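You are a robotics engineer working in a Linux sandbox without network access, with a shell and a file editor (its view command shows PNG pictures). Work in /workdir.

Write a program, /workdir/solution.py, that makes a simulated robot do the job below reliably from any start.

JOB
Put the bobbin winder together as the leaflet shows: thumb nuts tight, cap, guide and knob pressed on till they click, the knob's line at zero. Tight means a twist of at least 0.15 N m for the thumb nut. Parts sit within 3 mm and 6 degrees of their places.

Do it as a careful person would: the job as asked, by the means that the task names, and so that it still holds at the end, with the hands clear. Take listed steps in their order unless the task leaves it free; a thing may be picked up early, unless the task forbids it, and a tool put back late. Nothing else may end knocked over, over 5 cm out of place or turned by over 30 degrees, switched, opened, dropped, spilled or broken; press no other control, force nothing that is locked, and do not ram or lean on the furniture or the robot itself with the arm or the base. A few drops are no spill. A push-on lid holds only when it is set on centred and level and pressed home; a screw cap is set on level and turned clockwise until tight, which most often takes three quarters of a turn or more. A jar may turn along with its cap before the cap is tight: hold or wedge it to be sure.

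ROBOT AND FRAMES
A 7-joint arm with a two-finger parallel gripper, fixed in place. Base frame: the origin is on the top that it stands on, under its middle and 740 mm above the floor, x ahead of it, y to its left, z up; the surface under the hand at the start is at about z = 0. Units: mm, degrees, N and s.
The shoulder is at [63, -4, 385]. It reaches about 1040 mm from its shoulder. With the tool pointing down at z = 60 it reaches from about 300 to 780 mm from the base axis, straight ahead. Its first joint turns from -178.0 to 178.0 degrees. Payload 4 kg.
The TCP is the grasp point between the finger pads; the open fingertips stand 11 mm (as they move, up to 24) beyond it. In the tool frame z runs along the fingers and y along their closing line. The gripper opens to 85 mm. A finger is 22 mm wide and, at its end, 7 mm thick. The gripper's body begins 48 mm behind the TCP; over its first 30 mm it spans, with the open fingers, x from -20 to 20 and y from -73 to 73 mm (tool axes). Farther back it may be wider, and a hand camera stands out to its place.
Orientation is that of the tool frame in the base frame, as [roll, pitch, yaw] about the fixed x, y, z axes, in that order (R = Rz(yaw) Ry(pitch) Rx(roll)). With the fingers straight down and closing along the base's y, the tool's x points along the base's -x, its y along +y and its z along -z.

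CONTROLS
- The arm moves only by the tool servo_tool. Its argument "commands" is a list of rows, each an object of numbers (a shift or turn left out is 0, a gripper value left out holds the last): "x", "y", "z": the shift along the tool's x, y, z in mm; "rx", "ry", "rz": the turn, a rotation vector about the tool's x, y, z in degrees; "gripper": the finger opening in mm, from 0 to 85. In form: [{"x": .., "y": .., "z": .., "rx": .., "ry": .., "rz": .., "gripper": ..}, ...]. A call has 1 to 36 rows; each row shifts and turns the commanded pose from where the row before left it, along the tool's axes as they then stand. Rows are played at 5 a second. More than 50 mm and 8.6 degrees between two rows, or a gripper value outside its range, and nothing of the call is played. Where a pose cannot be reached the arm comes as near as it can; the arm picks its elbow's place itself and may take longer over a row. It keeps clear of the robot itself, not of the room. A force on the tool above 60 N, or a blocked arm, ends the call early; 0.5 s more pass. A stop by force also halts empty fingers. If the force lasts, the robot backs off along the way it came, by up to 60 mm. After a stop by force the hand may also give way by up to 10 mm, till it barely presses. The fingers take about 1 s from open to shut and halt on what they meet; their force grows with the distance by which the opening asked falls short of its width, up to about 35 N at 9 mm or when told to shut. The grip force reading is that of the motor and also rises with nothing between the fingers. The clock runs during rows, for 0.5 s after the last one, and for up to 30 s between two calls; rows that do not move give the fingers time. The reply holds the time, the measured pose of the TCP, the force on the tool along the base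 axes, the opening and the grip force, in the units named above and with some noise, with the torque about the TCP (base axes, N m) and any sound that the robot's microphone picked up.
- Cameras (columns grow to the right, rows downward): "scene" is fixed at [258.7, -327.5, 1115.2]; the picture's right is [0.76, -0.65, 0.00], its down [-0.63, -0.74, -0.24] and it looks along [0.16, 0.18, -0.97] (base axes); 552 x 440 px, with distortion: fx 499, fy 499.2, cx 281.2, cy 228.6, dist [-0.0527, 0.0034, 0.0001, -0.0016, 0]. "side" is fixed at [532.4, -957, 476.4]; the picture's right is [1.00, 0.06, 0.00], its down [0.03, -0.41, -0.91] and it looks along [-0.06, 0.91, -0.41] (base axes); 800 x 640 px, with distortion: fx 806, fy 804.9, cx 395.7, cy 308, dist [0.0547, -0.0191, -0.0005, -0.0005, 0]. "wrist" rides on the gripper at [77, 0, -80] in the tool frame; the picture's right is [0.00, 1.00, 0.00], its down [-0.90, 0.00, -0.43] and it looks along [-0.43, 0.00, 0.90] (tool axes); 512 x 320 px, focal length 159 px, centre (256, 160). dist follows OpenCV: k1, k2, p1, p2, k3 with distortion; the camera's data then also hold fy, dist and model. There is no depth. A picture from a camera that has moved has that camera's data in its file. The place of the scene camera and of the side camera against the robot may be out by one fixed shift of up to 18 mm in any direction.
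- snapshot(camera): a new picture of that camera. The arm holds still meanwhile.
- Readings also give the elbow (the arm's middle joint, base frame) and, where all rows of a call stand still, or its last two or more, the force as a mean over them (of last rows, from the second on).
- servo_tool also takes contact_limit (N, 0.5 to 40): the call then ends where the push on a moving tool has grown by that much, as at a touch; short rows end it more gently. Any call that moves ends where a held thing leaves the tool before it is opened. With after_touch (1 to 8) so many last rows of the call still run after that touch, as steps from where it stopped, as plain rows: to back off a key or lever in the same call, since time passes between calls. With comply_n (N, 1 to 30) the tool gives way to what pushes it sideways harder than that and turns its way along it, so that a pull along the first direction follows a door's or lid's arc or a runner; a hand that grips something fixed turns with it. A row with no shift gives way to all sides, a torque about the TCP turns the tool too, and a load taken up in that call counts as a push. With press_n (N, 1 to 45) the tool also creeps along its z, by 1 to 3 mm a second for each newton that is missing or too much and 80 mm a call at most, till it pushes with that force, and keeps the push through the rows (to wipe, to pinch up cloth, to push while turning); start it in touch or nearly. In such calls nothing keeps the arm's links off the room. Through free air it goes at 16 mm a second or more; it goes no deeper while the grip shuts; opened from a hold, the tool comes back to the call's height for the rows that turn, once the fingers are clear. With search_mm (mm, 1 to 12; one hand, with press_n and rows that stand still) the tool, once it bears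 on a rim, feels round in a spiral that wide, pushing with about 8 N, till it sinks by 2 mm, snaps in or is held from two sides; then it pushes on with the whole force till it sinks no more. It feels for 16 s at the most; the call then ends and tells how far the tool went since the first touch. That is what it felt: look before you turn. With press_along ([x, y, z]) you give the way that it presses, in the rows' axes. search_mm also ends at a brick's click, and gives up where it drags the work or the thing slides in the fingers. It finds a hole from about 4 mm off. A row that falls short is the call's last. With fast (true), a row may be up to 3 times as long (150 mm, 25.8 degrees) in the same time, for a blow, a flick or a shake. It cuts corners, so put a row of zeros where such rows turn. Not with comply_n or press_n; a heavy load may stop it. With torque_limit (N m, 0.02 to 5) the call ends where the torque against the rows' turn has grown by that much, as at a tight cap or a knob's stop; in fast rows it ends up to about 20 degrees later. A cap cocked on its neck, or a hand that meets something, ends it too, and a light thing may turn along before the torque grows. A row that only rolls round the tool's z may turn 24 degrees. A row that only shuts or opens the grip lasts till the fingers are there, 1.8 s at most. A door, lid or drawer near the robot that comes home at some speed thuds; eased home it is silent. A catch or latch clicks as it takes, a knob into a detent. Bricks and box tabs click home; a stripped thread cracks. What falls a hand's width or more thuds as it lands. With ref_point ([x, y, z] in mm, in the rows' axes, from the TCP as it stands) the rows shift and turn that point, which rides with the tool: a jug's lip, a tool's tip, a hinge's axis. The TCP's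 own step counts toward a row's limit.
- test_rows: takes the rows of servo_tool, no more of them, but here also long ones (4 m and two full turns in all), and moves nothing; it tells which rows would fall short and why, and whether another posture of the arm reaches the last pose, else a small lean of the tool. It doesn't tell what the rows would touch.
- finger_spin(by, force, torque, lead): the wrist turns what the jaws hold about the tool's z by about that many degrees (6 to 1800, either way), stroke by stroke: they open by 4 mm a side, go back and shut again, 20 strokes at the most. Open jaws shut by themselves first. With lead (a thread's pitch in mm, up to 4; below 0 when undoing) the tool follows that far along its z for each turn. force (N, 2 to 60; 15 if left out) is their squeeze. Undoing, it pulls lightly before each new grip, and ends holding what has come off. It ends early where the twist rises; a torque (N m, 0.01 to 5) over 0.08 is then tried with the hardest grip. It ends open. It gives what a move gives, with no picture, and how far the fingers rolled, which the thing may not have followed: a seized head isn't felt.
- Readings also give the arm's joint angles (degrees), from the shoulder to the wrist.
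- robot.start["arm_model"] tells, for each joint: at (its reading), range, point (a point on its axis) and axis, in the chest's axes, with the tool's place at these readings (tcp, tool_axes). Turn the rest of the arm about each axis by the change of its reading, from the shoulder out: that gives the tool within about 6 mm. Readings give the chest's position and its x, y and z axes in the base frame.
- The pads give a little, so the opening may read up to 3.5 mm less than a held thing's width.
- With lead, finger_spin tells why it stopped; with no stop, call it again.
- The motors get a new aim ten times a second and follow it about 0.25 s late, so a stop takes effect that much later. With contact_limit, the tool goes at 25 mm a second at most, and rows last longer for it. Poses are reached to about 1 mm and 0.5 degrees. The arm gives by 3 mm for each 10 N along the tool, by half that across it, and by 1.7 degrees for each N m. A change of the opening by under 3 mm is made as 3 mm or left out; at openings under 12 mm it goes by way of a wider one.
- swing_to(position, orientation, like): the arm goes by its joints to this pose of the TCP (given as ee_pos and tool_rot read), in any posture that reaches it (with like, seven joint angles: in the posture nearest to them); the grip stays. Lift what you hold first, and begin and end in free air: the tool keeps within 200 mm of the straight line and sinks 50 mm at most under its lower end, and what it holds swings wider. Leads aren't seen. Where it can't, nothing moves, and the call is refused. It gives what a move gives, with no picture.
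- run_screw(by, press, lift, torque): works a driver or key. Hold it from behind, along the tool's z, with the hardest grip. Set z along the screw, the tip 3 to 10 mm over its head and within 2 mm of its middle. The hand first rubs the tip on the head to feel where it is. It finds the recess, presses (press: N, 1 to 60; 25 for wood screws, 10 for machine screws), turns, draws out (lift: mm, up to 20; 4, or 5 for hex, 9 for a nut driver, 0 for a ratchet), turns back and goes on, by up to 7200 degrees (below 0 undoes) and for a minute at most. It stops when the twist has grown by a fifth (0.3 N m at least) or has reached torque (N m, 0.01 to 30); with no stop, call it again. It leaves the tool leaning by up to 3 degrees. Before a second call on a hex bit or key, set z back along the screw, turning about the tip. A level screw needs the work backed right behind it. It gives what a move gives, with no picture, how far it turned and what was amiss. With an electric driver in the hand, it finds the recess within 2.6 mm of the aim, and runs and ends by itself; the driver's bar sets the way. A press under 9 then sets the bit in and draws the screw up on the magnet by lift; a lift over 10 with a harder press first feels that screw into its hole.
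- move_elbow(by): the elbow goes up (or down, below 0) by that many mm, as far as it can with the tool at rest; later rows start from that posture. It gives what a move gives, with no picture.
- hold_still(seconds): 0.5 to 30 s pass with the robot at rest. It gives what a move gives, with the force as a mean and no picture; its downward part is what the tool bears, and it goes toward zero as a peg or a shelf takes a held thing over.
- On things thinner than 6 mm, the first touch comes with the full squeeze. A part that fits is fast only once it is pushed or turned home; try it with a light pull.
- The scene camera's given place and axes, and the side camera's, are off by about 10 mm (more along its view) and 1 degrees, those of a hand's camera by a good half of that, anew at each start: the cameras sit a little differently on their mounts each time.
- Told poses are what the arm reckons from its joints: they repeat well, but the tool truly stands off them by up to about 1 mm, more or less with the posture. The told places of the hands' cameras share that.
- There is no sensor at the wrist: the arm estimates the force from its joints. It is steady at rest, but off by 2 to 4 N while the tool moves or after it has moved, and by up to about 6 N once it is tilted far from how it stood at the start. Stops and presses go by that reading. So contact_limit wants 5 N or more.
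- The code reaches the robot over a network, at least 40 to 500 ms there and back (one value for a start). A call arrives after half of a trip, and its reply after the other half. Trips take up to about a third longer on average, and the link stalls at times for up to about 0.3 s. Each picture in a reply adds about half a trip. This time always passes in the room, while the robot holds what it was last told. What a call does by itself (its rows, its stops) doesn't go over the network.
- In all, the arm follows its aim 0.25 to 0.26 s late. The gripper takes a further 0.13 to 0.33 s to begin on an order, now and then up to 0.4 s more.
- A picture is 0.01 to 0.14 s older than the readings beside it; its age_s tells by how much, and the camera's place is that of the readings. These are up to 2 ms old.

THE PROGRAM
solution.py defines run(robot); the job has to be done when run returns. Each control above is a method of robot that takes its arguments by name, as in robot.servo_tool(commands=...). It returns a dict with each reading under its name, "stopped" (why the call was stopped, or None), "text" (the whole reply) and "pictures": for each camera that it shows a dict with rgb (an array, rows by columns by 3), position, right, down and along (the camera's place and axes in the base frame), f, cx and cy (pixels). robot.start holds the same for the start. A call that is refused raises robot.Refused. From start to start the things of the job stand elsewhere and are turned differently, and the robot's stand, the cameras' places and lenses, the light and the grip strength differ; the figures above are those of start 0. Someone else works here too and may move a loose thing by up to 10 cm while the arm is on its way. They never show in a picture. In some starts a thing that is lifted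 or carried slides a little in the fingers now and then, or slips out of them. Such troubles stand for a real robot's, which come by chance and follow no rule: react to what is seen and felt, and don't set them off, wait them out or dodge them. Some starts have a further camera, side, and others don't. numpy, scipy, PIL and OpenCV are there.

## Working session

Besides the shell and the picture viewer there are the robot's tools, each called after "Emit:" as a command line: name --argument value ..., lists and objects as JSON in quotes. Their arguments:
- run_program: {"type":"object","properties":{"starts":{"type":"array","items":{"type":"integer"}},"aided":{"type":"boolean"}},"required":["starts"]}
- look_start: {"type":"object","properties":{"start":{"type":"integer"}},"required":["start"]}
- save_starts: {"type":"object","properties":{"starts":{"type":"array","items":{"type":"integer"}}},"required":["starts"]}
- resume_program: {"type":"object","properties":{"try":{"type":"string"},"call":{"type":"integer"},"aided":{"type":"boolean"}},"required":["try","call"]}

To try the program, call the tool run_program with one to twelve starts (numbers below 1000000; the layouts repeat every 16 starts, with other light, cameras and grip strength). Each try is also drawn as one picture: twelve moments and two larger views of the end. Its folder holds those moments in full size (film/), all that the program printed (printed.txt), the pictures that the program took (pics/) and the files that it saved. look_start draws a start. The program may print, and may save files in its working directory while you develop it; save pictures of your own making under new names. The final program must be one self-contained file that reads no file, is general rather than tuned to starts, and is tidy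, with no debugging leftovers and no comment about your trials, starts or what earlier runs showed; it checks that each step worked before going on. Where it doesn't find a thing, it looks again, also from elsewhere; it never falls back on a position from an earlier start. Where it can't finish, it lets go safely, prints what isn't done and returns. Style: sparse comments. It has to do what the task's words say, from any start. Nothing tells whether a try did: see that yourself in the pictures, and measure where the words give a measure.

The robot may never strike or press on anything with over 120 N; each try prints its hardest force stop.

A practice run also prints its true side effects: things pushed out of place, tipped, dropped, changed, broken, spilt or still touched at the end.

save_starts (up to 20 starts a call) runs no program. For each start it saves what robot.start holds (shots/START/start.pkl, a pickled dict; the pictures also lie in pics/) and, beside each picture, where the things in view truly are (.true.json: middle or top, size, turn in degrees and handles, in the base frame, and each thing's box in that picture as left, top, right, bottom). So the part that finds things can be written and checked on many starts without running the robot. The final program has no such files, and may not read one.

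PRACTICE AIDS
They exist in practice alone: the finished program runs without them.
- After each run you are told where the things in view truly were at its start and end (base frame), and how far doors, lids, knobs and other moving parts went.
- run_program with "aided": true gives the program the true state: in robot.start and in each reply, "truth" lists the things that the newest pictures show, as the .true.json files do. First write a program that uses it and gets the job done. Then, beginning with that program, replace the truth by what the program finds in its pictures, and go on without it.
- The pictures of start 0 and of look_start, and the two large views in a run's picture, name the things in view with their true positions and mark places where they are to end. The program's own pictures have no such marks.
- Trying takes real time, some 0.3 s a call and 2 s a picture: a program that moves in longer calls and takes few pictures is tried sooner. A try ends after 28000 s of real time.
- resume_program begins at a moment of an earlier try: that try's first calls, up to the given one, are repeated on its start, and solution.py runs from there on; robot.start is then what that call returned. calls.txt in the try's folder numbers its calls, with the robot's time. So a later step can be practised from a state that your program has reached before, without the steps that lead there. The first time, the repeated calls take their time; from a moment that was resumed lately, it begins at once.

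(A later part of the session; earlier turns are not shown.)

Emit:
run_program --starts '[124,125,126,127,128,129,130,131]'

```text
start 124: the program ran to its end; ended at 4455 s after 1705 calls; force stops 1, the hardest at 67 N; side effects: none; picture: runs/036_start124/film.png
truly, at the start (base frame, mm): winder housing middle [438.0, -64.0, 58.0], turned 71.0 degrees; tension base middle [446.0, 364.0, 5.0], turned -159.0 degrees; felt washer middle [251.0, 293.0, 26.0], turned -45.0 degrees; tension disc middle [209.0, 336.0, 26.0], turned -45.0 degrees; tension disc middle [293.0, 251.0, 26.0], turned -45.0 degrees; felt washer middle [336.0, 209.0, 26.0], turned -45.0 degrees; tension spring middle [188.0, 195.0, 8.0], turned -97.0 degrees; stop lever middle [626.0, -135.0, 5.0], turned -99.0 degrees; drive collar middle [585.0, -383.0, 5.0], turned 91.0 degrees; empty bobbin middle [324.0, -260.0, 6.0], turned 9.0 degrees; felt pad middle [240.0, 54.0, 5.0], turned -42.0 degrees; cone holder middle [83.0, 379.0, 21.0], turned 146.0 degrees; quilting thread cone middle [278.0, 478.0, 50.0], turned -75.0 degrees; square mast middle [173.0, 371.0, 89.0], turned -45.0 degrees; eyelet bar middle [724.0, -211.0, 14.0], turned -9.0 degrees; thumb nut middle [131.0, 297.0, 7.0], turned 25.0 degrees
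truly, at the end (base frame, mm): winder housing middle [437.0, -64.0, 58.0], turned 71.0 degrees; tension base middle [474.0, -69.0, 59.0], turned -165.0 degrees; felt washer middle [475.0, -69.0, 74.0], turned -110.0 degrees; tension disc middle [475.0, -69.0, 71.0], turned -50.0 degrees; tension disc middle [474.0, -69.0, 68.0], turned -95.0 degrees; felt washer middle [473.0, -69.0, 65.0], turned -80.0 degrees; tension spring middle [473.0, -69.0, 84.0], turned -162.0 degrees; stop lever middle [456.0, 36.0, 69.0], turned -20.0 degrees; drive collar middle [504.0, 12.0, 59.0], turned 177.0 degrees; empty bobbin middle [504.0, 12.0, 70.0], turned 38.0 degrees; felt pad middle [377.0, -140.0, 59.0], turned -104.0 degrees; cone holder middle [377.0, -141.0, 84.0], turned -156.0 degrees; quilting thread cone middle [377.0, -142.0, 113.0], turned -18.0 degrees; square mast middle [333.0, 446.0, 89.0], turned 172.0 degrees; eyelet bar middle [724.0, -212.0, 14.0], turned -11.0 degrees; thumb nut middle [436.0, 42.0, 81.0], turned 113.0 degrees
END knob there is no way to take it
END mast it was not found
left 0 cpu 1064

start 125: the program ran to its end; ended at 1741 s after 872 calls; force stops 0; side effects: none; picture: runs/036_start125/film.png
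truly, at the start (base frame, mm): winder housing middle [177.0, -438.0, 58.0], turned 8.0 degrees; tension base middle [561.0, -40.0, 5.0], turned -108.0 degrees; felt washer middle [375.0, 34.0, 26.0], turned -88.0 degrees; tension disc middle [373.0, 94.0, 26.0], turned -88.0 degrees; tension disc middle [377.0, -25.0, 26.0], turned -88.0 degrees; felt washer middle [379.0, -85.0, 26.0], turned -88.0 degrees; tension spring middle [79.0, -317.0, 8.0], turned -160.0 degrees; stop lever middle [222.0, -560.0, 5.0], turned -165.0 degrees; drive collar middle [321.0, -255.0, 5.0], turned -82.0 degrees; empty bobbin middle [145.0, -580.0, 6.0], turned -130.0 degrees; felt pad middle [248.0, -245.0, 5.0], turned 125.0 degrees; cone holder middle [266.0, 207.0, 21.0], turned 56.0 degrees; quilting thread cone middle [456.0, 163.0, 50.0], turned -176.0 degrees; square mast middle [371.0, 144.0, 89.0], turned -88.0 degrees; eyelet bar middle [431.0, -526.0, 14.0], turned 94.0 degrees; thumb nut middle [403.0, -185.0, 7.0], turned 34.0 degrees
truly, at the end (base frame, mm): winder housing middle [177.0, -438.0, 58.0], turned 8.0 degrees; tension base middle [191.0, -472.0, 59.0], turned 94.0 degrees; felt washer middle [191.0, -472.0, 74.0], turned -158.0 degrees; tension disc middle [190.0, -473.0, 71.0], turned -127.0 degrees; tension disc middle [190.0, -473.0, 68.0], turned -172.0 degrees; felt washer middle [191.0, -472.0, 65.0], turned -157.0 degrees; tension spring middle [191.0, -472.0, 84.0], turned -124.0 degrees; stop lever middle [274.0, -408.0, 69.0], turned -82.0 degrees; drive collar middle [276.0, -461.0, 59.0], turned -105.0 degrees; empty bobbin middle [276.0, -461.0, 70.0], turned -107.0 degrees; felt pad middle [82.0, -419.0, 59.0], turned 46.0 degrees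; cone holder middle [82.0, -420.0, 84.0], turned 64.0 degrees; quilting thread cone middle [82.0, -421.0, 113.0], turned 87.0 degrees; square mast middle [146.0, -410.0, 129.0], turned 98.0 degrees; eyelet bar middle [146.0, -410.0, 198.0], turned -172.0 degrees; thumb nut middle [271.0, -387.0, 81.0], turned -24.0 degrees
left 0 cpu 127

start 126: the program ran to its end; ended at 1632 s after 755 calls; force stops 0; side effects: none; picture: runs/036_start126/film.png
truly, at the start (base frame, mm): winder housing middle [520.0, -115.0, 58.0], turned 125.0 degrees; tension base middle [186.0, 164.0, 5.0], turned 138.0 degrees; felt washer middle [322.0, 223.0, 26.0], turned -45.0 degrees; tension disc middle [279.0, 265.0, 26.0], turned -45.0 degrees; tension disc middle [364.0, 180.0, 26.0], turned -45.0 degrees; felt washer middle [407.0, 138.0, 26.0], turned -45.0 degrees; tension spring middle [206.0, 238.0, 8.0], turned 69.0 degrees; stop lever middle [351.0, -212.0, 5.0], turned 81.0 degrees; drive collar middle [335.0, -126.0, 5.0], turned -148.0 degrees; empty bobbin middle [458.0, -304.0, 6.0], turned -90.0 degrees; felt pad middle [377.0, 304.0, 5.0], turned -85.0 degrees; cone holder middle [344.0, 1.0, 21.0], turned -177.0 degrees; quilting thread cone middle [464.0, 357.0, 50.0], turned -113.0 degrees; square mast middle [244.0, 301.0, 89.0], turned -45.0 degrees; eyelet bar middle [768.0, -256.0, 14.0], turned -40.0 degrees; thumb nut middle [224.0, 3.0, 7.0], turned 52.0 degrees
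truly, at the end (base frame, mm): winder housing middle [520.0, -115.0, 58.0], turned 125.0 degrees; tension base middle [544.0, -88.0, 59.0], turned -52.0 degrees; felt washer middle [544.0, -87.0, 74.0], turned -101.0 degrees; tension disc middle [545.0, -87.0, 71.0], turned -54.0 degrees; tension disc middle [544.0, -87.0, 68.0], turned -84.0 degrees; felt washer middle [544.0, -87.0, 65.0], turned -69.0 degrees; tension spring middle [544.0, -88.0, 84.0], turned -76.0 degrees; stop lever middle [450.0, -42.0, 69.0], turned 35.0 degrees; drive collar middle [497.0, -16.0, 59.0], turned -113.0 degrees; empty bobbin middle [497.0, -16.0, 70.0], turned -130.0 degrees; felt pad middle [547.0, -209.0, 59.0], turned -116.0 degrees; cone holder middle [546.0, -209.0, 84.0], turned 158.0 degrees; quilting thread cone middle [547.0, -209.0, 113.0], turned 132.0 degrees; square mast middle [508.0, -155.0, 129.0], turned -145.0 degrees; eyelet bar middle [509.0, -155.0, 198.0], turned -56.0 degrees; thumb nut middle [545.0, -88.0, 99.0], turned -8.0 degrees
left 0 cpu 56

start 127: the program ran to its end; ended at 2153 s after 977 calls; force stops 0; side effects: none; picture: runs/036_start127/film.png
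truly, at the start (base frame, mm): winder housing middle [156.0, -243.0, 58.0], turned -178.0 degrees; tension base middle [340.0, -305.0, 5.0], turned 85.0 degrees; felt washer middle [368.0, 62.0, 26.0], turned -89.0 degrees; tension disc middle [368.0, 122.0, 26.0], turned -89.0 degrees; tension disc middle [369.0, 2.0, 26.0], turned -89.0 degrees; felt washer middle [370.0, -58.0, 26.0], turned -89.0 degrees; tension spring middle [466.0, -38.0, 8.0], turned 87.0 degrees; stop lever middle [382.0, -455.0, 5.0], turned 59.0 degrees; drive collar middle [216.0, -409.0, 5.0], turned 28.0 degrees; empty bobbin middle [40.0, -479.0, 6.0], turned 52.0 degrees; felt pad middle [360.0, -200.0, 5.0], turned 115.0 degrees; cone holder middle [219.0, -103.0, 21.0], turned -27.0 degrees; quilting thread cone middle [277.0, 130.0, 50.0], turned -93.0 degrees; square mast middle [367.0, 172.0, 89.0], turned -89.0 degrees; eyelet bar middle [401.0, -663.0, 14.0], turned -18.0 degrees; thumb nut middle [285.0, -49.0, 7.0], turned 88.0 degrees
truly, at the end (base frame, mm): winder housing middle [156.0, -244.0, 58.0], turned -178.0 degrees; tension base middle [147.0, -208.0, 59.0], turned 58.0 degrees; felt washer middle [147.0, -208.0, 74.0], turned -178.0 degrees; tension disc middle [147.0, -208.0, 71.0], turned -117.0 degrees; tension disc middle [146.0, -209.0, 68.0], turned -163.0 degrees; felt washer middle [147.0, -208.0, 65.0], turned -146.0 degrees; tension spring middle [146.0, -208.0, 84.0], turned -6.0 degrees; stop lever middle [57.0, -263.0, 69.0], turned 92.0 degrees; drive collar middle [60.0, -209.0, 59.0], turned 16.0 degrees; empty bobbin middle [60.0, -209.0, 70.0], turned 54.0 degrees; felt pad middle [249.0, -272.0, 59.0], turned 111.0 degrees; cone holder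 middle [249.0, -271.0, 84.0], turned -70.0 degrees; quilting thread cone middle [249.0, -272.0, 113.0], turned -106.0 degrees; square mast middle [184.0, -274.0, 129.0], turned -88.0 degrees; eyelet bar middle [184.0, -275.0, 198.0], turned 2.0 degrees; thumb nut middle [57.0, -283.0, 81.0], turned -6.0 degrees
left 0 cpu 64

start 128: the program ran to its end; ended at 1579 s after 788 calls; force stops 0; side effects: none; picture: runs/036_start128/film.png
truly, at the start (base frame, mm): winder housing middle [469.0, -42.0, 58.0], turned -60.0 degrees; tension base middle [259.0, 50.0, 5.0], turned 10.0 degrees; felt washer middle [308.0, 298.0, 26.0], turned -48.0 degrees; tension disc middle [268.0, 343.0, 26.0], turned -48.0 degrees; tension disc middle [348.0, 254.0, 26.0], turned -48.0 degrees; felt washer middle [388.0, 210.0, 26.0], turned -48.0 degrees; tension spring middle [93.0, 229.0, 8.0], turned -38.0 degrees; stop lever middle [390.0, -186.0, 5.0], turned 74.0 degrees; drive collar middle [645.0, -422.0, 5.0], turned 98.0 degrees; empty bobbin middle [566.0, -261.0, 6.0], turned -62.0 degrees; felt pad middle [216.0, -55.0, 5.0], turned -105.0 degrees; cone holder middle [227.0, 459.0, 21.0], turned -94.0 degrees; quilting thread cone middle [195.0, 274.0, 50.0], turned 43.0 degrees; square mast middle [234.0, 380.0, 89.0], turned -48.0 degrees; eyelet bar middle [643.0, -13.0, 14.0], turned -55.0 degrees; thumb nut middle [237.0, 193.0, 7.0], turned 100.0 degrees
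truly, at the end (base frame, mm): winder housing middle [469.0, -42.0, 58.0], turned -60.0 degrees; tension base middle [442.0, -68.0, 59.0], turned -31.0 degrees; felt washer middle [442.0, -67.0, 74.0], turned -121.0 degrees; tension disc middle [443.0, -67.0, 71.0], turned -60.0 degrees; tension disc middle [442.0, -67.0, 68.0], turned -105.0 degrees; felt washer middle [442.0, -68.0, 65.0], turned -90.0 degrees; tension spring middle [442.0, -68.0, 84.0], turned -143.0 degrees; stop lever middle [533.0, -121.0, 69.0], turned -150.0 degrees; drive collar middle [484.0, -142.0, 59.0], turned -7.0 degrees; empty bobbin middle [483.0, -142.0, 70.0], turned 57.0 degrees; felt pad middle [451.0, 54.0, 59.0], turned -70.0 degrees; cone holder middle [450.0, 53.0, 84.0], turned -93.0 degrees; quilting thread cone middle [450.0, 54.0, 113.0], turned 13.0 degrees; square mast middle [483.0, -3.0, 129.0], turned 30.0 degrees; eyelet bar middle [484.0, -2.0, 198.0], turned 120.0 degrees; thumb nut middle [442.0, -67.0, 99.0], turned 17.0 degrees
left 0 cpu 62

start 129: the program ran to its end; ended at 1618 s after 795 calls; force stops 0; side effects: none; picture: runs/036_start129/film.png
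truly, at the start (base frame, mm): winder housing middle [527.0, -38.0, 58.0], turned 132.0 degrees; tension base middle [325.0, -24.0, 5.0], turned -119.0 degrees; felt washer middle [298.0, 211.0, 26.0], turned -42.0 degrees; tension disc middle [254.0, 251.0, 26.0], turned -42.0 degrees; tension disc middle [342.0, 170.0, 26.0], turned -42.0 degrees; felt washer middle [387.0, 130.0, 26.0], turned -42.0 degrees; tension spring middle [334.0, 347.0, 8.0], turned -126.0 degrees; stop lever middle [445.0, -131.0, 5.0], turned 179.0 degrees; drive collar middle [672.0, -326.0, 5.0], turned 165.0 degrees; empty bobbin middle [532.0, -237.0, 6.0], turned 66.0 degrees; felt pad middle [303.0, -208.0, 5.0], turned 139.0 degrees; cone holder middle [357.0, -73.0, 21.0], turned 126.0 degrees; quilting thread cone middle [177.0, 388.0, 50.0], turned 175.0 degrees; square mast middle [217.0, 285.0, 89.0], turned -42.0 degrees; eyelet bar middle [517.0, -454.0, 14.0], turned 49.0 degrees; thumb nut middle [292.0, 67.0, 7.0], turned -7.0 degrees
truly, at the end (base frame, mm): winder housing middle [527.0, -38.0, 58.0], turned 132.0 degrees; tension base middle [549.0, -8.0, 59.0], turned -93.0 degrees; felt washer middle [549.0, -8.0, 74.0], turned -96.0 degrees; tension disc middle [549.0, -8.0, 71.0], turned -48.0 degrees; tension disc middle [548.0, -8.0, 68.0], turned -78.0 degrees; felt washer middle [549.0, -8.0, 65.0], turned -63.0 degrees; tension spring middle [549.0, -8.0, 84.0], turned 44.0 degrees; stop lever middle [450.0, 27.0, 69.0], turned 42.0 degrees; drive collar middle [494.0, 58.0, 59.0], turned 87.0 degrees; empty bobbin middle [494.0, 58.0, 70.0], turned 107.0 degrees; felt pad middle [564.0, -128.0, 59.0], turned -171.0 degrees; cone holder middle [565.0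, -128.0, 84.0], turned 122.0 degrees; quilting thread cone middle [565.0, -128.0, 113.0], turned 172.0 degrees; square mast middle [521.0, -80.0, 129.0], turned -48.0 degrees; eyelet bar middle [521.0, -79.0, 198.0], turned 131.0 degrees; thumb nut middle [549.0, -8.0, 99.0], turned -66.0 degrees
left 0 cpu 54

start 130: the program ran to its end; ended at 2076 s after 992 calls; force stops 0; side effects: none; picture: runs/036_start130/film.png
truly, at the start (base frame, mm): winder housing middle [413.0, -109.0, 58.0], turned -42.0 degrees; tension base middle [243.0, -172.0, 5.0], turned 176.0 degrees; felt washer middle [312.0, 186.0, 26.0], turned -42.0 degrees; tension disc middle [267.0, 226.0, 26.0], turned -42.0 degrees; tension disc middle [357.0, 146.0, 26.0], turned -42.0 degrees; felt washer middle [401.0, 106.0, 26.0], turned -42.0 degrees; tension spring middle [315.0, -277.0, 8.0], turned 100.0 degrees; stop lever middle [774.0, -360.0, 5.0], turned 69.0 degrees; drive collar middle [639.0, -101.0, 5.0], turned -43.0 degrees; empty bobbin middle [419.0, -305.0, 6.0], turned 6.0 degrees; felt pad middle [519.0, -15.0, 5.0], turned 137.0 degrees; cone holder middle [434.0, 52.0, 21.0], turned 119.0 degrees; quilting thread cone middle [107.0, 333.0, 50.0], turned -90.0 degrees; square mast middle [230.0, 259.0, 89.0], turned -42.0 degrees; eyelet bar middle [798.0, -189.0, 14.0], turned 114.0 degrees; thumb nut middle [294.0, 41.0, 7.0], turned -74.0 degrees
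truly, at the end (base frame, mm): winder housing middle [413.0, -109.0, 58.0], turned -42.0 degrees; tension base middle [395.0, -141.0, 59.0], turned -166.0 degrees; felt washer middle [394.0, -141.0, 74.0], turned -103.0 degrees; tension disc middle [394.0, -140.0, 71.0], turned -72.0 degrees; tension disc middle [394.0, -140.0, 68.0], turned -102.0 degrees; felt washer middle [395.0, -141.0, 65.0], turned -87.0 degrees; tension spring middle [395.0, -142.0, 84.0], turned 118.0 degrees; stop lever middle [498.0, -165.0, 69.0], turned -133.0 degrees; drive collar middle [457.0, -200.0, 59.0], turned -144.0 degrees; empty bobbin middle [457.0, -200.0, 70.0], turned 39.0 degrees; felt pad middle [367.0, -23.0, 59.0], turned 117.0 degrees; cone holder middle [367.0, -23.0, 84.0], turned 107.0 degrees; quilting thread cone middle [368.0, -23.0, 113.0], turned -88.0 degrees; square mast middle [415.0, -67.0, 129.0], turned -132.0 degrees; eyelet bar middle [415.0, -67.0, 198.0], turned -42.0 degrees; thumb nut middle [395.0, -141.0, 99.0], turned 157.0 degrees
left 0 cpu 90

start 131: the program ran to its end; ended at 1641 s after 813 calls; force stops 0; side effects: none; picture: runs/036_start131/film.png
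truly, at the start (base frame, mm): winder housing middle [450.0, -81.0, 58.0], turned -46.0 degrees; tension base middle [273.0, -126.0, 5.0], turned 160.0 degrees; felt washer middle [327.0, 220.0, 26.0], turned -47.0 degrees; tension disc middle [287.0, 264.0, 26.0], turned -47.0 degrees; tension disc middle [368.0, 176.0, 26.0], turned -47.0 degrees; felt washer middle [409.0, 132.0, 26.0], turned -47.0 degrees; tension spring middle [457.0, 283.0, 8.0], turned -120.0 degrees; stop lever middle [528.0, 88.0, 5.0], turned -27.0 degrees; drive collar middle [737.0, -209.0, 5.0], turned 125.0 degrees; empty bobbin middle [673.0, -345.0, 6.0], turned -50.0 degrees; felt pad middle [356.0, -233.0, 5.0], turned -74.0 degrees; cone holder middle [527.0, 7.0, 21.0], turned -136.0 degrees; quilting thread cone middle [225.0, 405.0, 50.0], turned 169.0 degrees; square mast middle [253.0, 301.0, 89.0], turned -47.0 degrees; eyelet bar middle [851.0, -150.0, 14.0], turned 180.0 degrees; thumb nut middle [234.0, 29.0, 7.0], turned -82.0 degrees
truly, at the end (base frame, mm): winder housing middle [450.0, -81.0, 58.0], turned -46.0 degrees; tension base middle [430.0, -111.0, 59.0], turned 176.0 degrees; felt washer middle [430.0, -112.0, 74.0], turned -106.0 degrees; tension disc middle [430.0, -112.0, 71.0], turned -62.0 degrees; tension disc middle [429.0, -112.0, 68.0], turned -92.0 degrees; felt washer middle [430.0, -112.0, 65.0], turned -85.0 degrees; tension spring middle [430.0, -112.0, 84.0], turned 20.0 degrees; stop lever middle [531.0, -142.0, 69.0], turned -136.0 degrees; drive collar middle [487.0, -175.0, 59.0], turned 1.0 degrees; empty bobbin middle [488.0, -175.0, 70.0], turned -155.0 degrees; felt pad middle [410.0, 8.0, 59.0], turned -44.0 degrees; cone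 holder middle [410.0, 8.0, 84.0], turned -137.0 degrees; quilting thread cone middle [410.0, 8.0, 113.0], turned 168.0 degrees; square mast middle [455.0, -39.0, 129.0], turned -46.0 degrees; eyelet bar middle [455.0, -39.0, 198.0], turned 133.0 degrees; thumb nut middle [430.0, -111.0, 99.0], turned -157.0 degrees
left 0 cpu 66
```

```bash
cd /workdir; awk '/^guide /{p=1} p' runs/036_start124/log.txt | cut -c1-125 | awk '/^pad /{exit} {print}' | head -150; grep -n "stopped in\|limit" runs/036_start124/trace.txt | grep -v "as much as was asked\|contact_limit\|torque" | cut -c1-260
```

```text
guide t 1391.0 nothing [ 579. -321.    7.] lean 90.0 tilt 45.0 cost 0.5 
   review {'spring': 0.24, 'collar': 0.33, 'bobbin': 0.39, 'guide': 0.71, 'knob': 0.16, 'pad': 0.21} [ 579.3 -320.     7.4]
   near 0.69 [-0.3  0.2 -0. ] 7.4 
   measure 0.82 [-0.3 -0.1 -0.2  0. ] | 0.82 [-0.3 -0.1 -0.2  0. ]  
   measure 0.79 [-0.4 -0.1 -0.3  0. ] | 0.73 [1.1 0.  1.1 0.1]  
   track 20 0 0.63 [-0.  -0.6  0.3] 0.02
   measure 0.68 [-0.2 -0.  -0.2 -0. ] | 0.58 [ 0.2 -0.2  0.2  4.3]  
   track 20 0 0.67 [-0.1 -0.4  0.2] 0.04
   enter 0.0 BLOCKED -2.7 off [0.4 0.2] F [0.7, -1.2, 1.0]
   felt -10.0 off [1.4 0.1] None ['chest position: [0.0, 0.1, 385.0]', 'chest axes: [[1.0, 0.0, 0.0001], [0.0, 1.0, 0.0], [-0
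   press 20 True 54.8
   track 20 0 0.68 [ 0.  -0.1  0.4] 0.08
   on pin 0.84 [-0.1 -0.1 -0. ] | 0.84 [0.1 0.1 0. ] 1.0 True 
   tick [-0.1 -0.1 -0. ] 0.3
   tick [-0.1 -0.1 -0. ] 0.3
knob t 1473.4 nothing [-56. 230.   8.] lean 0.0 tilt 60.0 cost 2.3 stage
   review {'spring': 0.0, 'collar': 0.01, 'bobbin': 0.0, 'guide': 0.01, 'knob': 0.0} [-52.2 226.    8.1]
   gone knob [-56. 230.   8.]
   TROUBLE 1491.6 it is not where it was seen
   new knob 0.34 [351. 321.  14.] 90.0
   leaning 0.04 51
   settled 0.04 (array([354., 307.,  14.]), np.float64(90.0))  3
   TROUBLE 1560.1 it is not where it was seen
   new knob 0.36 [296. 371.  14.] 90.0
   leaning 0.05 130
   settled 0.05 (array([298., 374.,  14.]), np.float64(90.0))  3
   TROUBLE 1721.4 it is not where it was seen
   gone holder [ 84. 379.  21.]
   new holder 0.75 [ 61. 470.  21.] 0.0
   new knob 0.46 [-40. 165.   8.] 0.0
   new knob 0.61 [357. 566.   8.] 0.0
   leaning 0.04 48
   settled 0.02 (array([355., 550.,  14.]), np.float64(90.0))  3
   leaning 0.0 15
   settled 0.0 (array([-40., 165.,   8.]), np.float64(0.0))  1
   TROUBLE 1832.4 it is not where it was seen
   new pad 0.34 [270. 654.   4.] 0.0
   gone pad [270. 654.   4.]
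   new knob 0.47 [343. 551.   8.] 0.0
   leaning 0.06 94
   settled 0.04 (array([336., 541.,  14.]), np.float64(90.0))  3
   TROUBLE 1935.7 it is not where it was seen
   new pad 0.42 [257. 635.   4.] 0.0
   gone pad [257. 635.   4.]
   new knob 0.51 [-40. 165.   8.] 0.0
   leaning 0.46 10
   settled 0.5 (array([-40., 165.,   8.]), np.float64(0.0))  1
   drag None None
   leaning 0.45 12
   settled 0.46 (array([-40., 165.,   8.]), np.float64(0.0))  1
   drag None None
   leaning 0.54 12
   settled 0.47 (array([-40., 164.,   8.]), np.float64(0.0))  1
   drag None None
   leaning 0.44 10
   settled 0.46 (array([-40., 164.,   8.]), np.float64(0.0))  1
   drag None None
   settled 0.59 (array([-40., 165.,   8.]), np.float64(0.0))  1
   drag None None
   settled 0.55 (array([-40., 165.,   8.]), np.float64(0.0))  1
   TROUBLE 2037.3 there is no way to take it
   settled 0.75 (array([-40., 165.,   8.]), np.float64(0.0))  1
   drag None None
   settled 0.61 (array([-40., 165.,   8.]), np.float64(0.0))  1
   drag None None
   leaning 0.54 10
   settled 0.51 (array([-40., 165.,   8.]), np.float64(0.0))  1
   drag None None
   settled 0.57 (array([-40., 165.,   8.]), np.float64(0.0))  1
   drag None None
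   settled 0.6 (array([-40., 165.,   8.]), np.float64(0.0))  1
   drag None None
   leaning 0.48 10
   settled 0.52 (array([-40., 165.,   8.]), np.float64(0.0))  1
   TROUBLE 2072.4 there is no way to take it
   settled 0.62 (array([-40., 165.,   8.]), np.float64(0.0))  1
   drag None None
   leaning 0.48 10
   settled 0.5 (array([-40., 165.,   8.]), np.float64(0.0))  1
   drag None None
   settled 0.62 (array([-40., 165.,   8.]), np.float64(0.0))  1
   drag None None
   settled 0.62 (array([-40., 165.,   8.]), np.float64(0.0))  1
   drag None None
   settled 0.61 (array([-40., 165.,   8.]), np.float64(0.0))  1
   drag None None
   settled 0.64 (array([-40., 165.,   8.]), np.float64(0.0))  1
   TROUBLE 2107.8 there is no way to take it
   settled 0.6 (array([-40., 165.,   8.]), np.float64(0.0))  1
   drag None None
   settled 0.67 (array([-40., 165.,   8.]), np.float64(0.0))  1
   drag None None
   leaning 0.44 10
   settled 0.49 (array([-40., 165.,   8.]), np.float64(0.0))  1
   drag None None
   settled 0.55 (array([-40., 165.,   8.]), np.float64(0.0))  1
   drag None None
   settled 0.61 (array([-40., 165.,   8.]), np.float64(0.0))  1
   drag None None
   leaning 0.53 11
   settled 0.52 (array([-40., 165.,   8.]), np.float64(0.0))  1
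   TROUBLE 2141.0 there is no way to take it
   settled 0.56 (array([-40., 165.,   8.]), np.float64(0.0))  1
   drag None None
   settled 0.56 (array([-40., 165.,   8.]), np.float64(0.0))  1
   drag None None
   settled 0.69 (array([-40., 165.,   8.]), np.float64(0.0))  1
   drag None None
   leaning 0.46 12
   settled 0.51 (array([-40., 165.,   8.]), np.float64(0.0))  1
   drag None None
   leaning 0.51 10
   settled 0.53 (array([-40., 165.,   8.]), np.float64(0.0))  1
   drag None None
   settled 0.57 (array([-40., 165.,   8.]), np.float64(0.0))  1
   TROUBLE 2176.6 there is no way to take it
   settled 0.57 (array([-40., 165.,   8.]), np.float64(0.0))  1
   drag None None
   settled 0.55 (array([-40., 165.,   8.]), np.float64(0.0))  1
   drag None None
   settled 0.61 (array([-40., 165.,   8.]), np.float64(0.0))  1
   drag None None
   settled 0.66 (array([-40., 165.,   8.]), np.float64(0.0))  1
   drag None None
   settled 0.56 (array([-40., 165.,   8.]), np.float64(0.0))  1
   drag None None
   settled 0.55 (array([-40., 165.,   8.]), np.float64(0.0))  1
   TROUBLE 2209.7 there is no way to take it
   settled 0.58 (array([-40., 165.,   8.]), np.float64(0.0))  1
   drag None None
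   settled 0.59 (array([-40., 165.,   8.]), np.float64(0.0))  1
   drag None None
   leaning 0.5 28
   settled 0.54 (array([-40., 165.,   8.]), np.float64(0.0))  1
   drag None None
   leaning 0.48 12
   settled 0.54 (array([-40., 165.,   8.]), np.float64(0.0))  1
   drag None None
   settled 0.56 (array([-40., 165.,   8.]), np.float64(0.0))  1
   drag None None
   settled 0.61 (array([-40., 165.,   8.]), np.float64(0.0))  1
   TROUBLE 2246.0 there is no way to take it
   settled 0.56 (array([-40., 164.,   8.]), np.float64(0.0))  1
   drag None None
   leaning 0.5 10
   settled 0.46 (array([-40., 165.,   8.]), np.float64(0.0))  1
   drag None None
   settled 0.61 (array([-40., 165.,   8.]), np.float64(0.0))  1
   drag None None
   settled 0.57 (array([-40., 165.,   8.]), np.float64(0.0))  1
689:2313.5 servo_tool 1 {} [243.2, 55.0, 25.2] F [-0.7, -0.3, -1.4] M [0.07, 0.31, 0.35] gap 55.1 0.1 stopped in row 1: the held thing left the tool; the commanded pose is now the measured one [] 
1285:4418.4 swing_to 0 {} [640.4, 20.1, 303.5] F [1.4, -0.2, 1.6] M [0.49, 0.29, 0.16] gap 34.8 2.8 the force on the tool passed its limit at 67 N (the readings are from after the stop); the ['stops so far: 1, the hardest at 67 N'] [-4, 24, -5, 114, -41, 4, 39
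```

View /workdir/runs/036_start124/film.png

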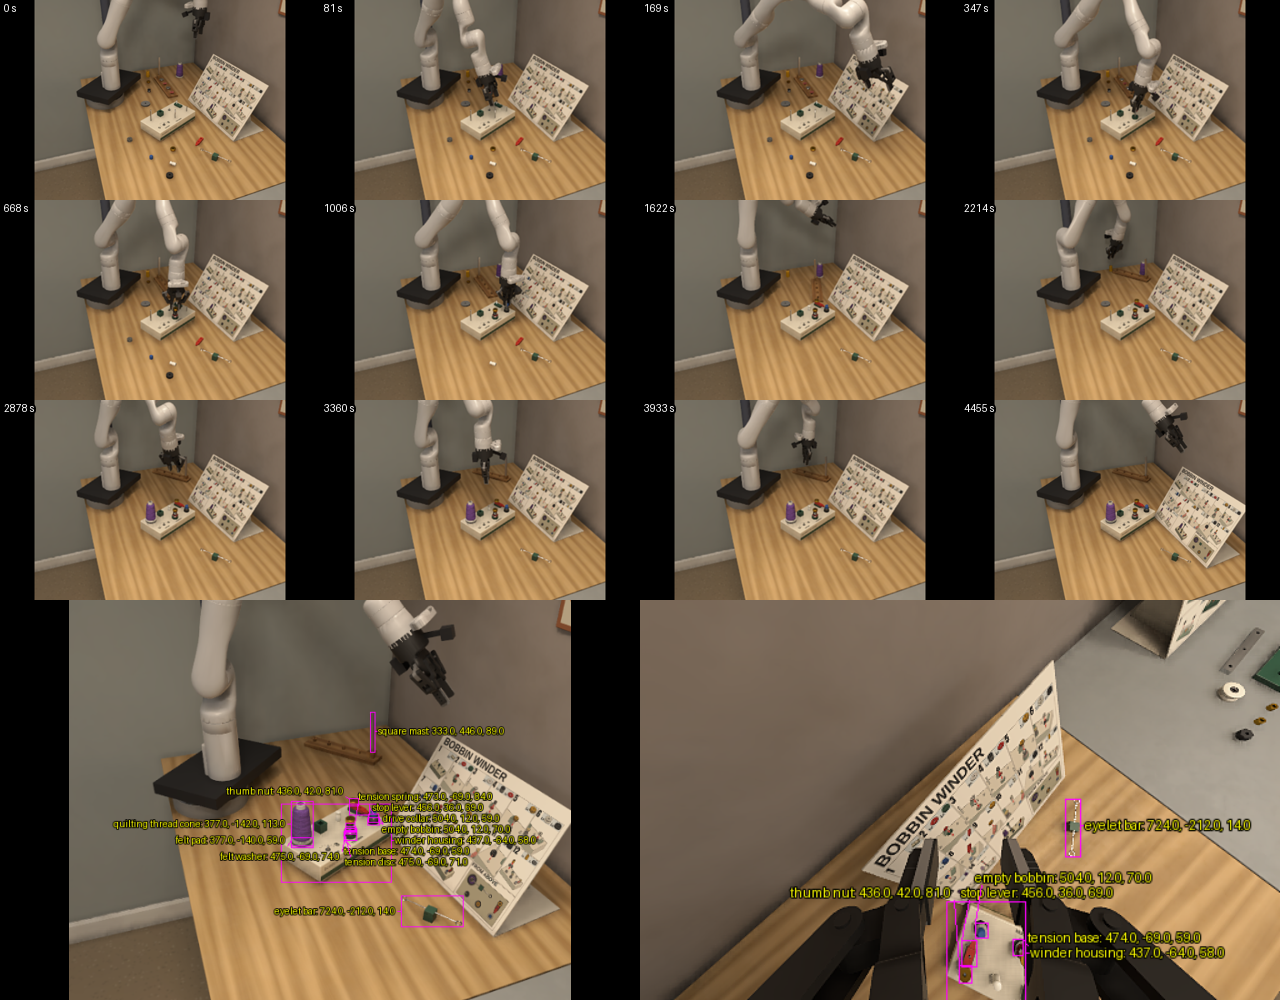

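```bash
cd /workdir; ls runs/036_start124; wc -l src/*.py; grep -n "END\|drag\|not found\|rack" runs/036_start124/log.txt | head -80
```

```text
calls.txt
film
film.png
log.txt
pics
printed.txt
solution.py
state_00249.0.pkl
state_00310.5.pkl
state_00360.7.pkl
state_00413.1.pkl
state_00468.1.pkl
state_00526.0.pkl
state_00581.1.pkl
state_00629.2.pkl
state_00651.7.pkl
state_00867.5.pkl
state_00918.5.pkl
state_00970.6.pkl
state_01021.7.pkl
state_01074.2.pkl
state_01151.2.pkl
state_01172.9.pkl
state_01391.0.pkl
state_01473.4.pkl
state_01495.8.pkl
state_01540.0.pkl
state_01570.4.pkl
state_01702.8.pkl
state_01731.8.pkl
state_01780.0.pkl
state_01836.2.pkl
state_01895.6.pkl
state_01950.5.pkl
state_02002.4.pkl
state_02041.0.pkl
state_02077.2.pkl
state_02111.4.pkl
state_02145.7.pkl
state_02180.3.pkl
state_02213.5.pkl
state_02249.8.pkl
state_02289.8.pkl
state_02350.2.pkl
state_02366.8.pkl
state_02516.1.pkl
state_02653.9.pkl
state_02680.2.pkl
state_02700.8.pkl
state_02739.3.pkl
state_03141.5.pkl
state_03491.9.pkl
state_03933.1.pkl
state_04309.0.pkl
state_04421.1.pkl
state_04422.5.pkl
state_04424.0.pkl
state_04425.5.pkl
state_04426.9.pkl
state_04428.4.pkl
state_04429.9.pkl
state_04431.3.pkl
state_04432.8.pkl
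state_04434.2.pkl
state_04435.7.pkl
state_04437.2.pkl
state_04438.6.pkl
state_04440.1.pkl
state_04441.6.pkl
state_04443.0.pkl
state_04444.5.pkl
state_04445.9.pkl
trace.txt
views.pkl
    82 src/a_base.py
   130 src/b_shapes.py
   139 src/c_models.py
   238 src/d_vision.py
   344 src/e_finding.py
   326 src/f_arm.py
   278 src/g_bench.py
   179 src/h_scout.py
   261 src/i_grasps.py
   410 src/j_job.py
  2387 total
20:   track 20 0 0.81 [-0.1  0.8  0.2] 0.01
22:   track 20 0 0.8 [ 0.  -0.1  0. ] 0.06
26:   track 20 0 0.79 [-0.1  0.2 -0. ] -0.03
30:washer t 310.5 rack [336. 208.  25.] lean 0.0 tilt -10.0 cost 0.2 
31:   track 6 0 0.77 [0.1 0.5 0.2] 0.12
36:   track 20 0 0.81 [ 0.1 -0.4  0.3] -0.12
38:   track 20 0 0.77 [0.  0.3 0.3] -0.02
42:   track 20 0 0.82 [-0.1  0.   0.3] 0.04
46:disc t 360.7 rack [294. 252.  25.] lean 0.0 tilt -10.0 cost 0.2 
47:   track 6 0 0.75 [-0.3  0.1  0.5] 0.03
52:   track 20 0 0.82 [ 0.3 -0.3  0.5] 0.09
54:   track 20 0 0.8 [-0.2 -0.2  0.5] -0.01
58:   track 20 0 0.79 [ 0.1  0.4 -0. ] -0.07
62:disc t 413.1 rack [209. 337.  25.] lean 0.0 tilt -20.0 cost 0.5 
63:   track 6 0 0.81 [-1.2 -0.2 -0.2] -0.04
68:   track 20 0 0.8 [-0.3 -0.1  0.6] 0.02
70:   track 20 0 0.81 [-0.1 -0.   0.4] -0.0
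74:   track 20 0 0.8 [0.1 0.2 0.1] -0.02
78:washer t 468.1 rack [250. 295.  25.] lean 0.0 tilt -10.0 cost 0.2 
79:   track 6 0 0.72 [ 0.1 -0.2 -0.1] 0.07
84:   track 20 0 0.83 [ 0.2 -0.3  0.4] -0.01
86:   track 20 0 0.77 [-0.   0.2  0.5] 0.01
90:   track 20 0 0.82 [-0.1 -0.2  0.3] -0.03
99:   track 20 0 0.78 [ 0.  -0.   0.3] -0.02
101:   track 20 0 0.79 [ 0.1 -0.1  0.4] 0.01
105:   track 20 0 0.8 [-0.1  0.1  0.3] 0.1
114:   track 20 0 0.83 [ 0.3 -0.5  0.3] -0.02
116:   track 20 0 0.81 [-0.   0.2  0.2] 0.0
118:   track 20 0 0.83 [0.1 0.1 0.1] -0.07
128:   track 20 0 0.86 [-0.2  0.2  0.1] 0.02
137:   track 20 0 0.87 [-0.1  0.7  0.3] -0.01
139:   track 20 0 0.84 [-0.   0.   0.4] 0.02
143:   track 20 0 0.85 [-0.1 -0.   0.1] 0.11
152:   track 20 0 0.73 [-0.2  0.1  0.1] 0.11
154:   track 20 0 0.67 [-0.1  0.1  0. ] 0.07
158:   track 20 0 0.81 [ 0.  -0.3  0.2] -0.2
167:   track 20 0 0.81 [ 0.3 -0.5  1. ] -0.26
169:   track 20 0 0.79 [-0.2  0.4  0.6] 0.14
172:   track 20 0 0.84 [ 0.3 -0.1  0.4] 0.09
181:   track 20 0 0.84 [ 0.4  0.2 -0.1] -0.05
183:   track 20 0 0.81 [-0.1  0.1  0.2] 0.04
187:   track 20 0 0.8 [-0.2 -0.5  0.5] -0.09
197:   track 20 0 0.84 [-1.4 -1.4  0.1] -0.09
199:   track 20 0 0.9 [-0.4 -0.3  0.1] 0.1
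201:   track 20 0 0.77 [ 0.3  0.7 -0.1] -0.01
211:   track 20 0 0.84 [ 0.9  0.8 -0.1] 0.23
220:   track 20 0 0.63 [-0.  -0.6  0.3] 0.02
222:   track 20 0 0.67 [-0.1 -0.4  0.2] 0.04
226:   track 20 0 0.68 [ 0.  -0.1  0.4] 0.08
262:   drag None None
265:   drag None None
268:   drag None None
271:   drag None None
273:   drag None None
277:   drag None None
279:   drag None None
282:   drag None None
284:   drag None None
286:   drag None None
291:   drag None None
294:   drag None None
296:   drag None None
298:   drag None None
300:   drag None None
304:   drag None None
306:   drag None None
309:   drag None None
311:   drag None None
313:   drag None None
318:   drag None None
320:   drag None None
322:   drag None None
325:   drag None None
328:   drag None None
332:   drag None None
334:   drag None None
336:   drag None None
338:   drag None None
340:   drag None None
344:   drag None None
```

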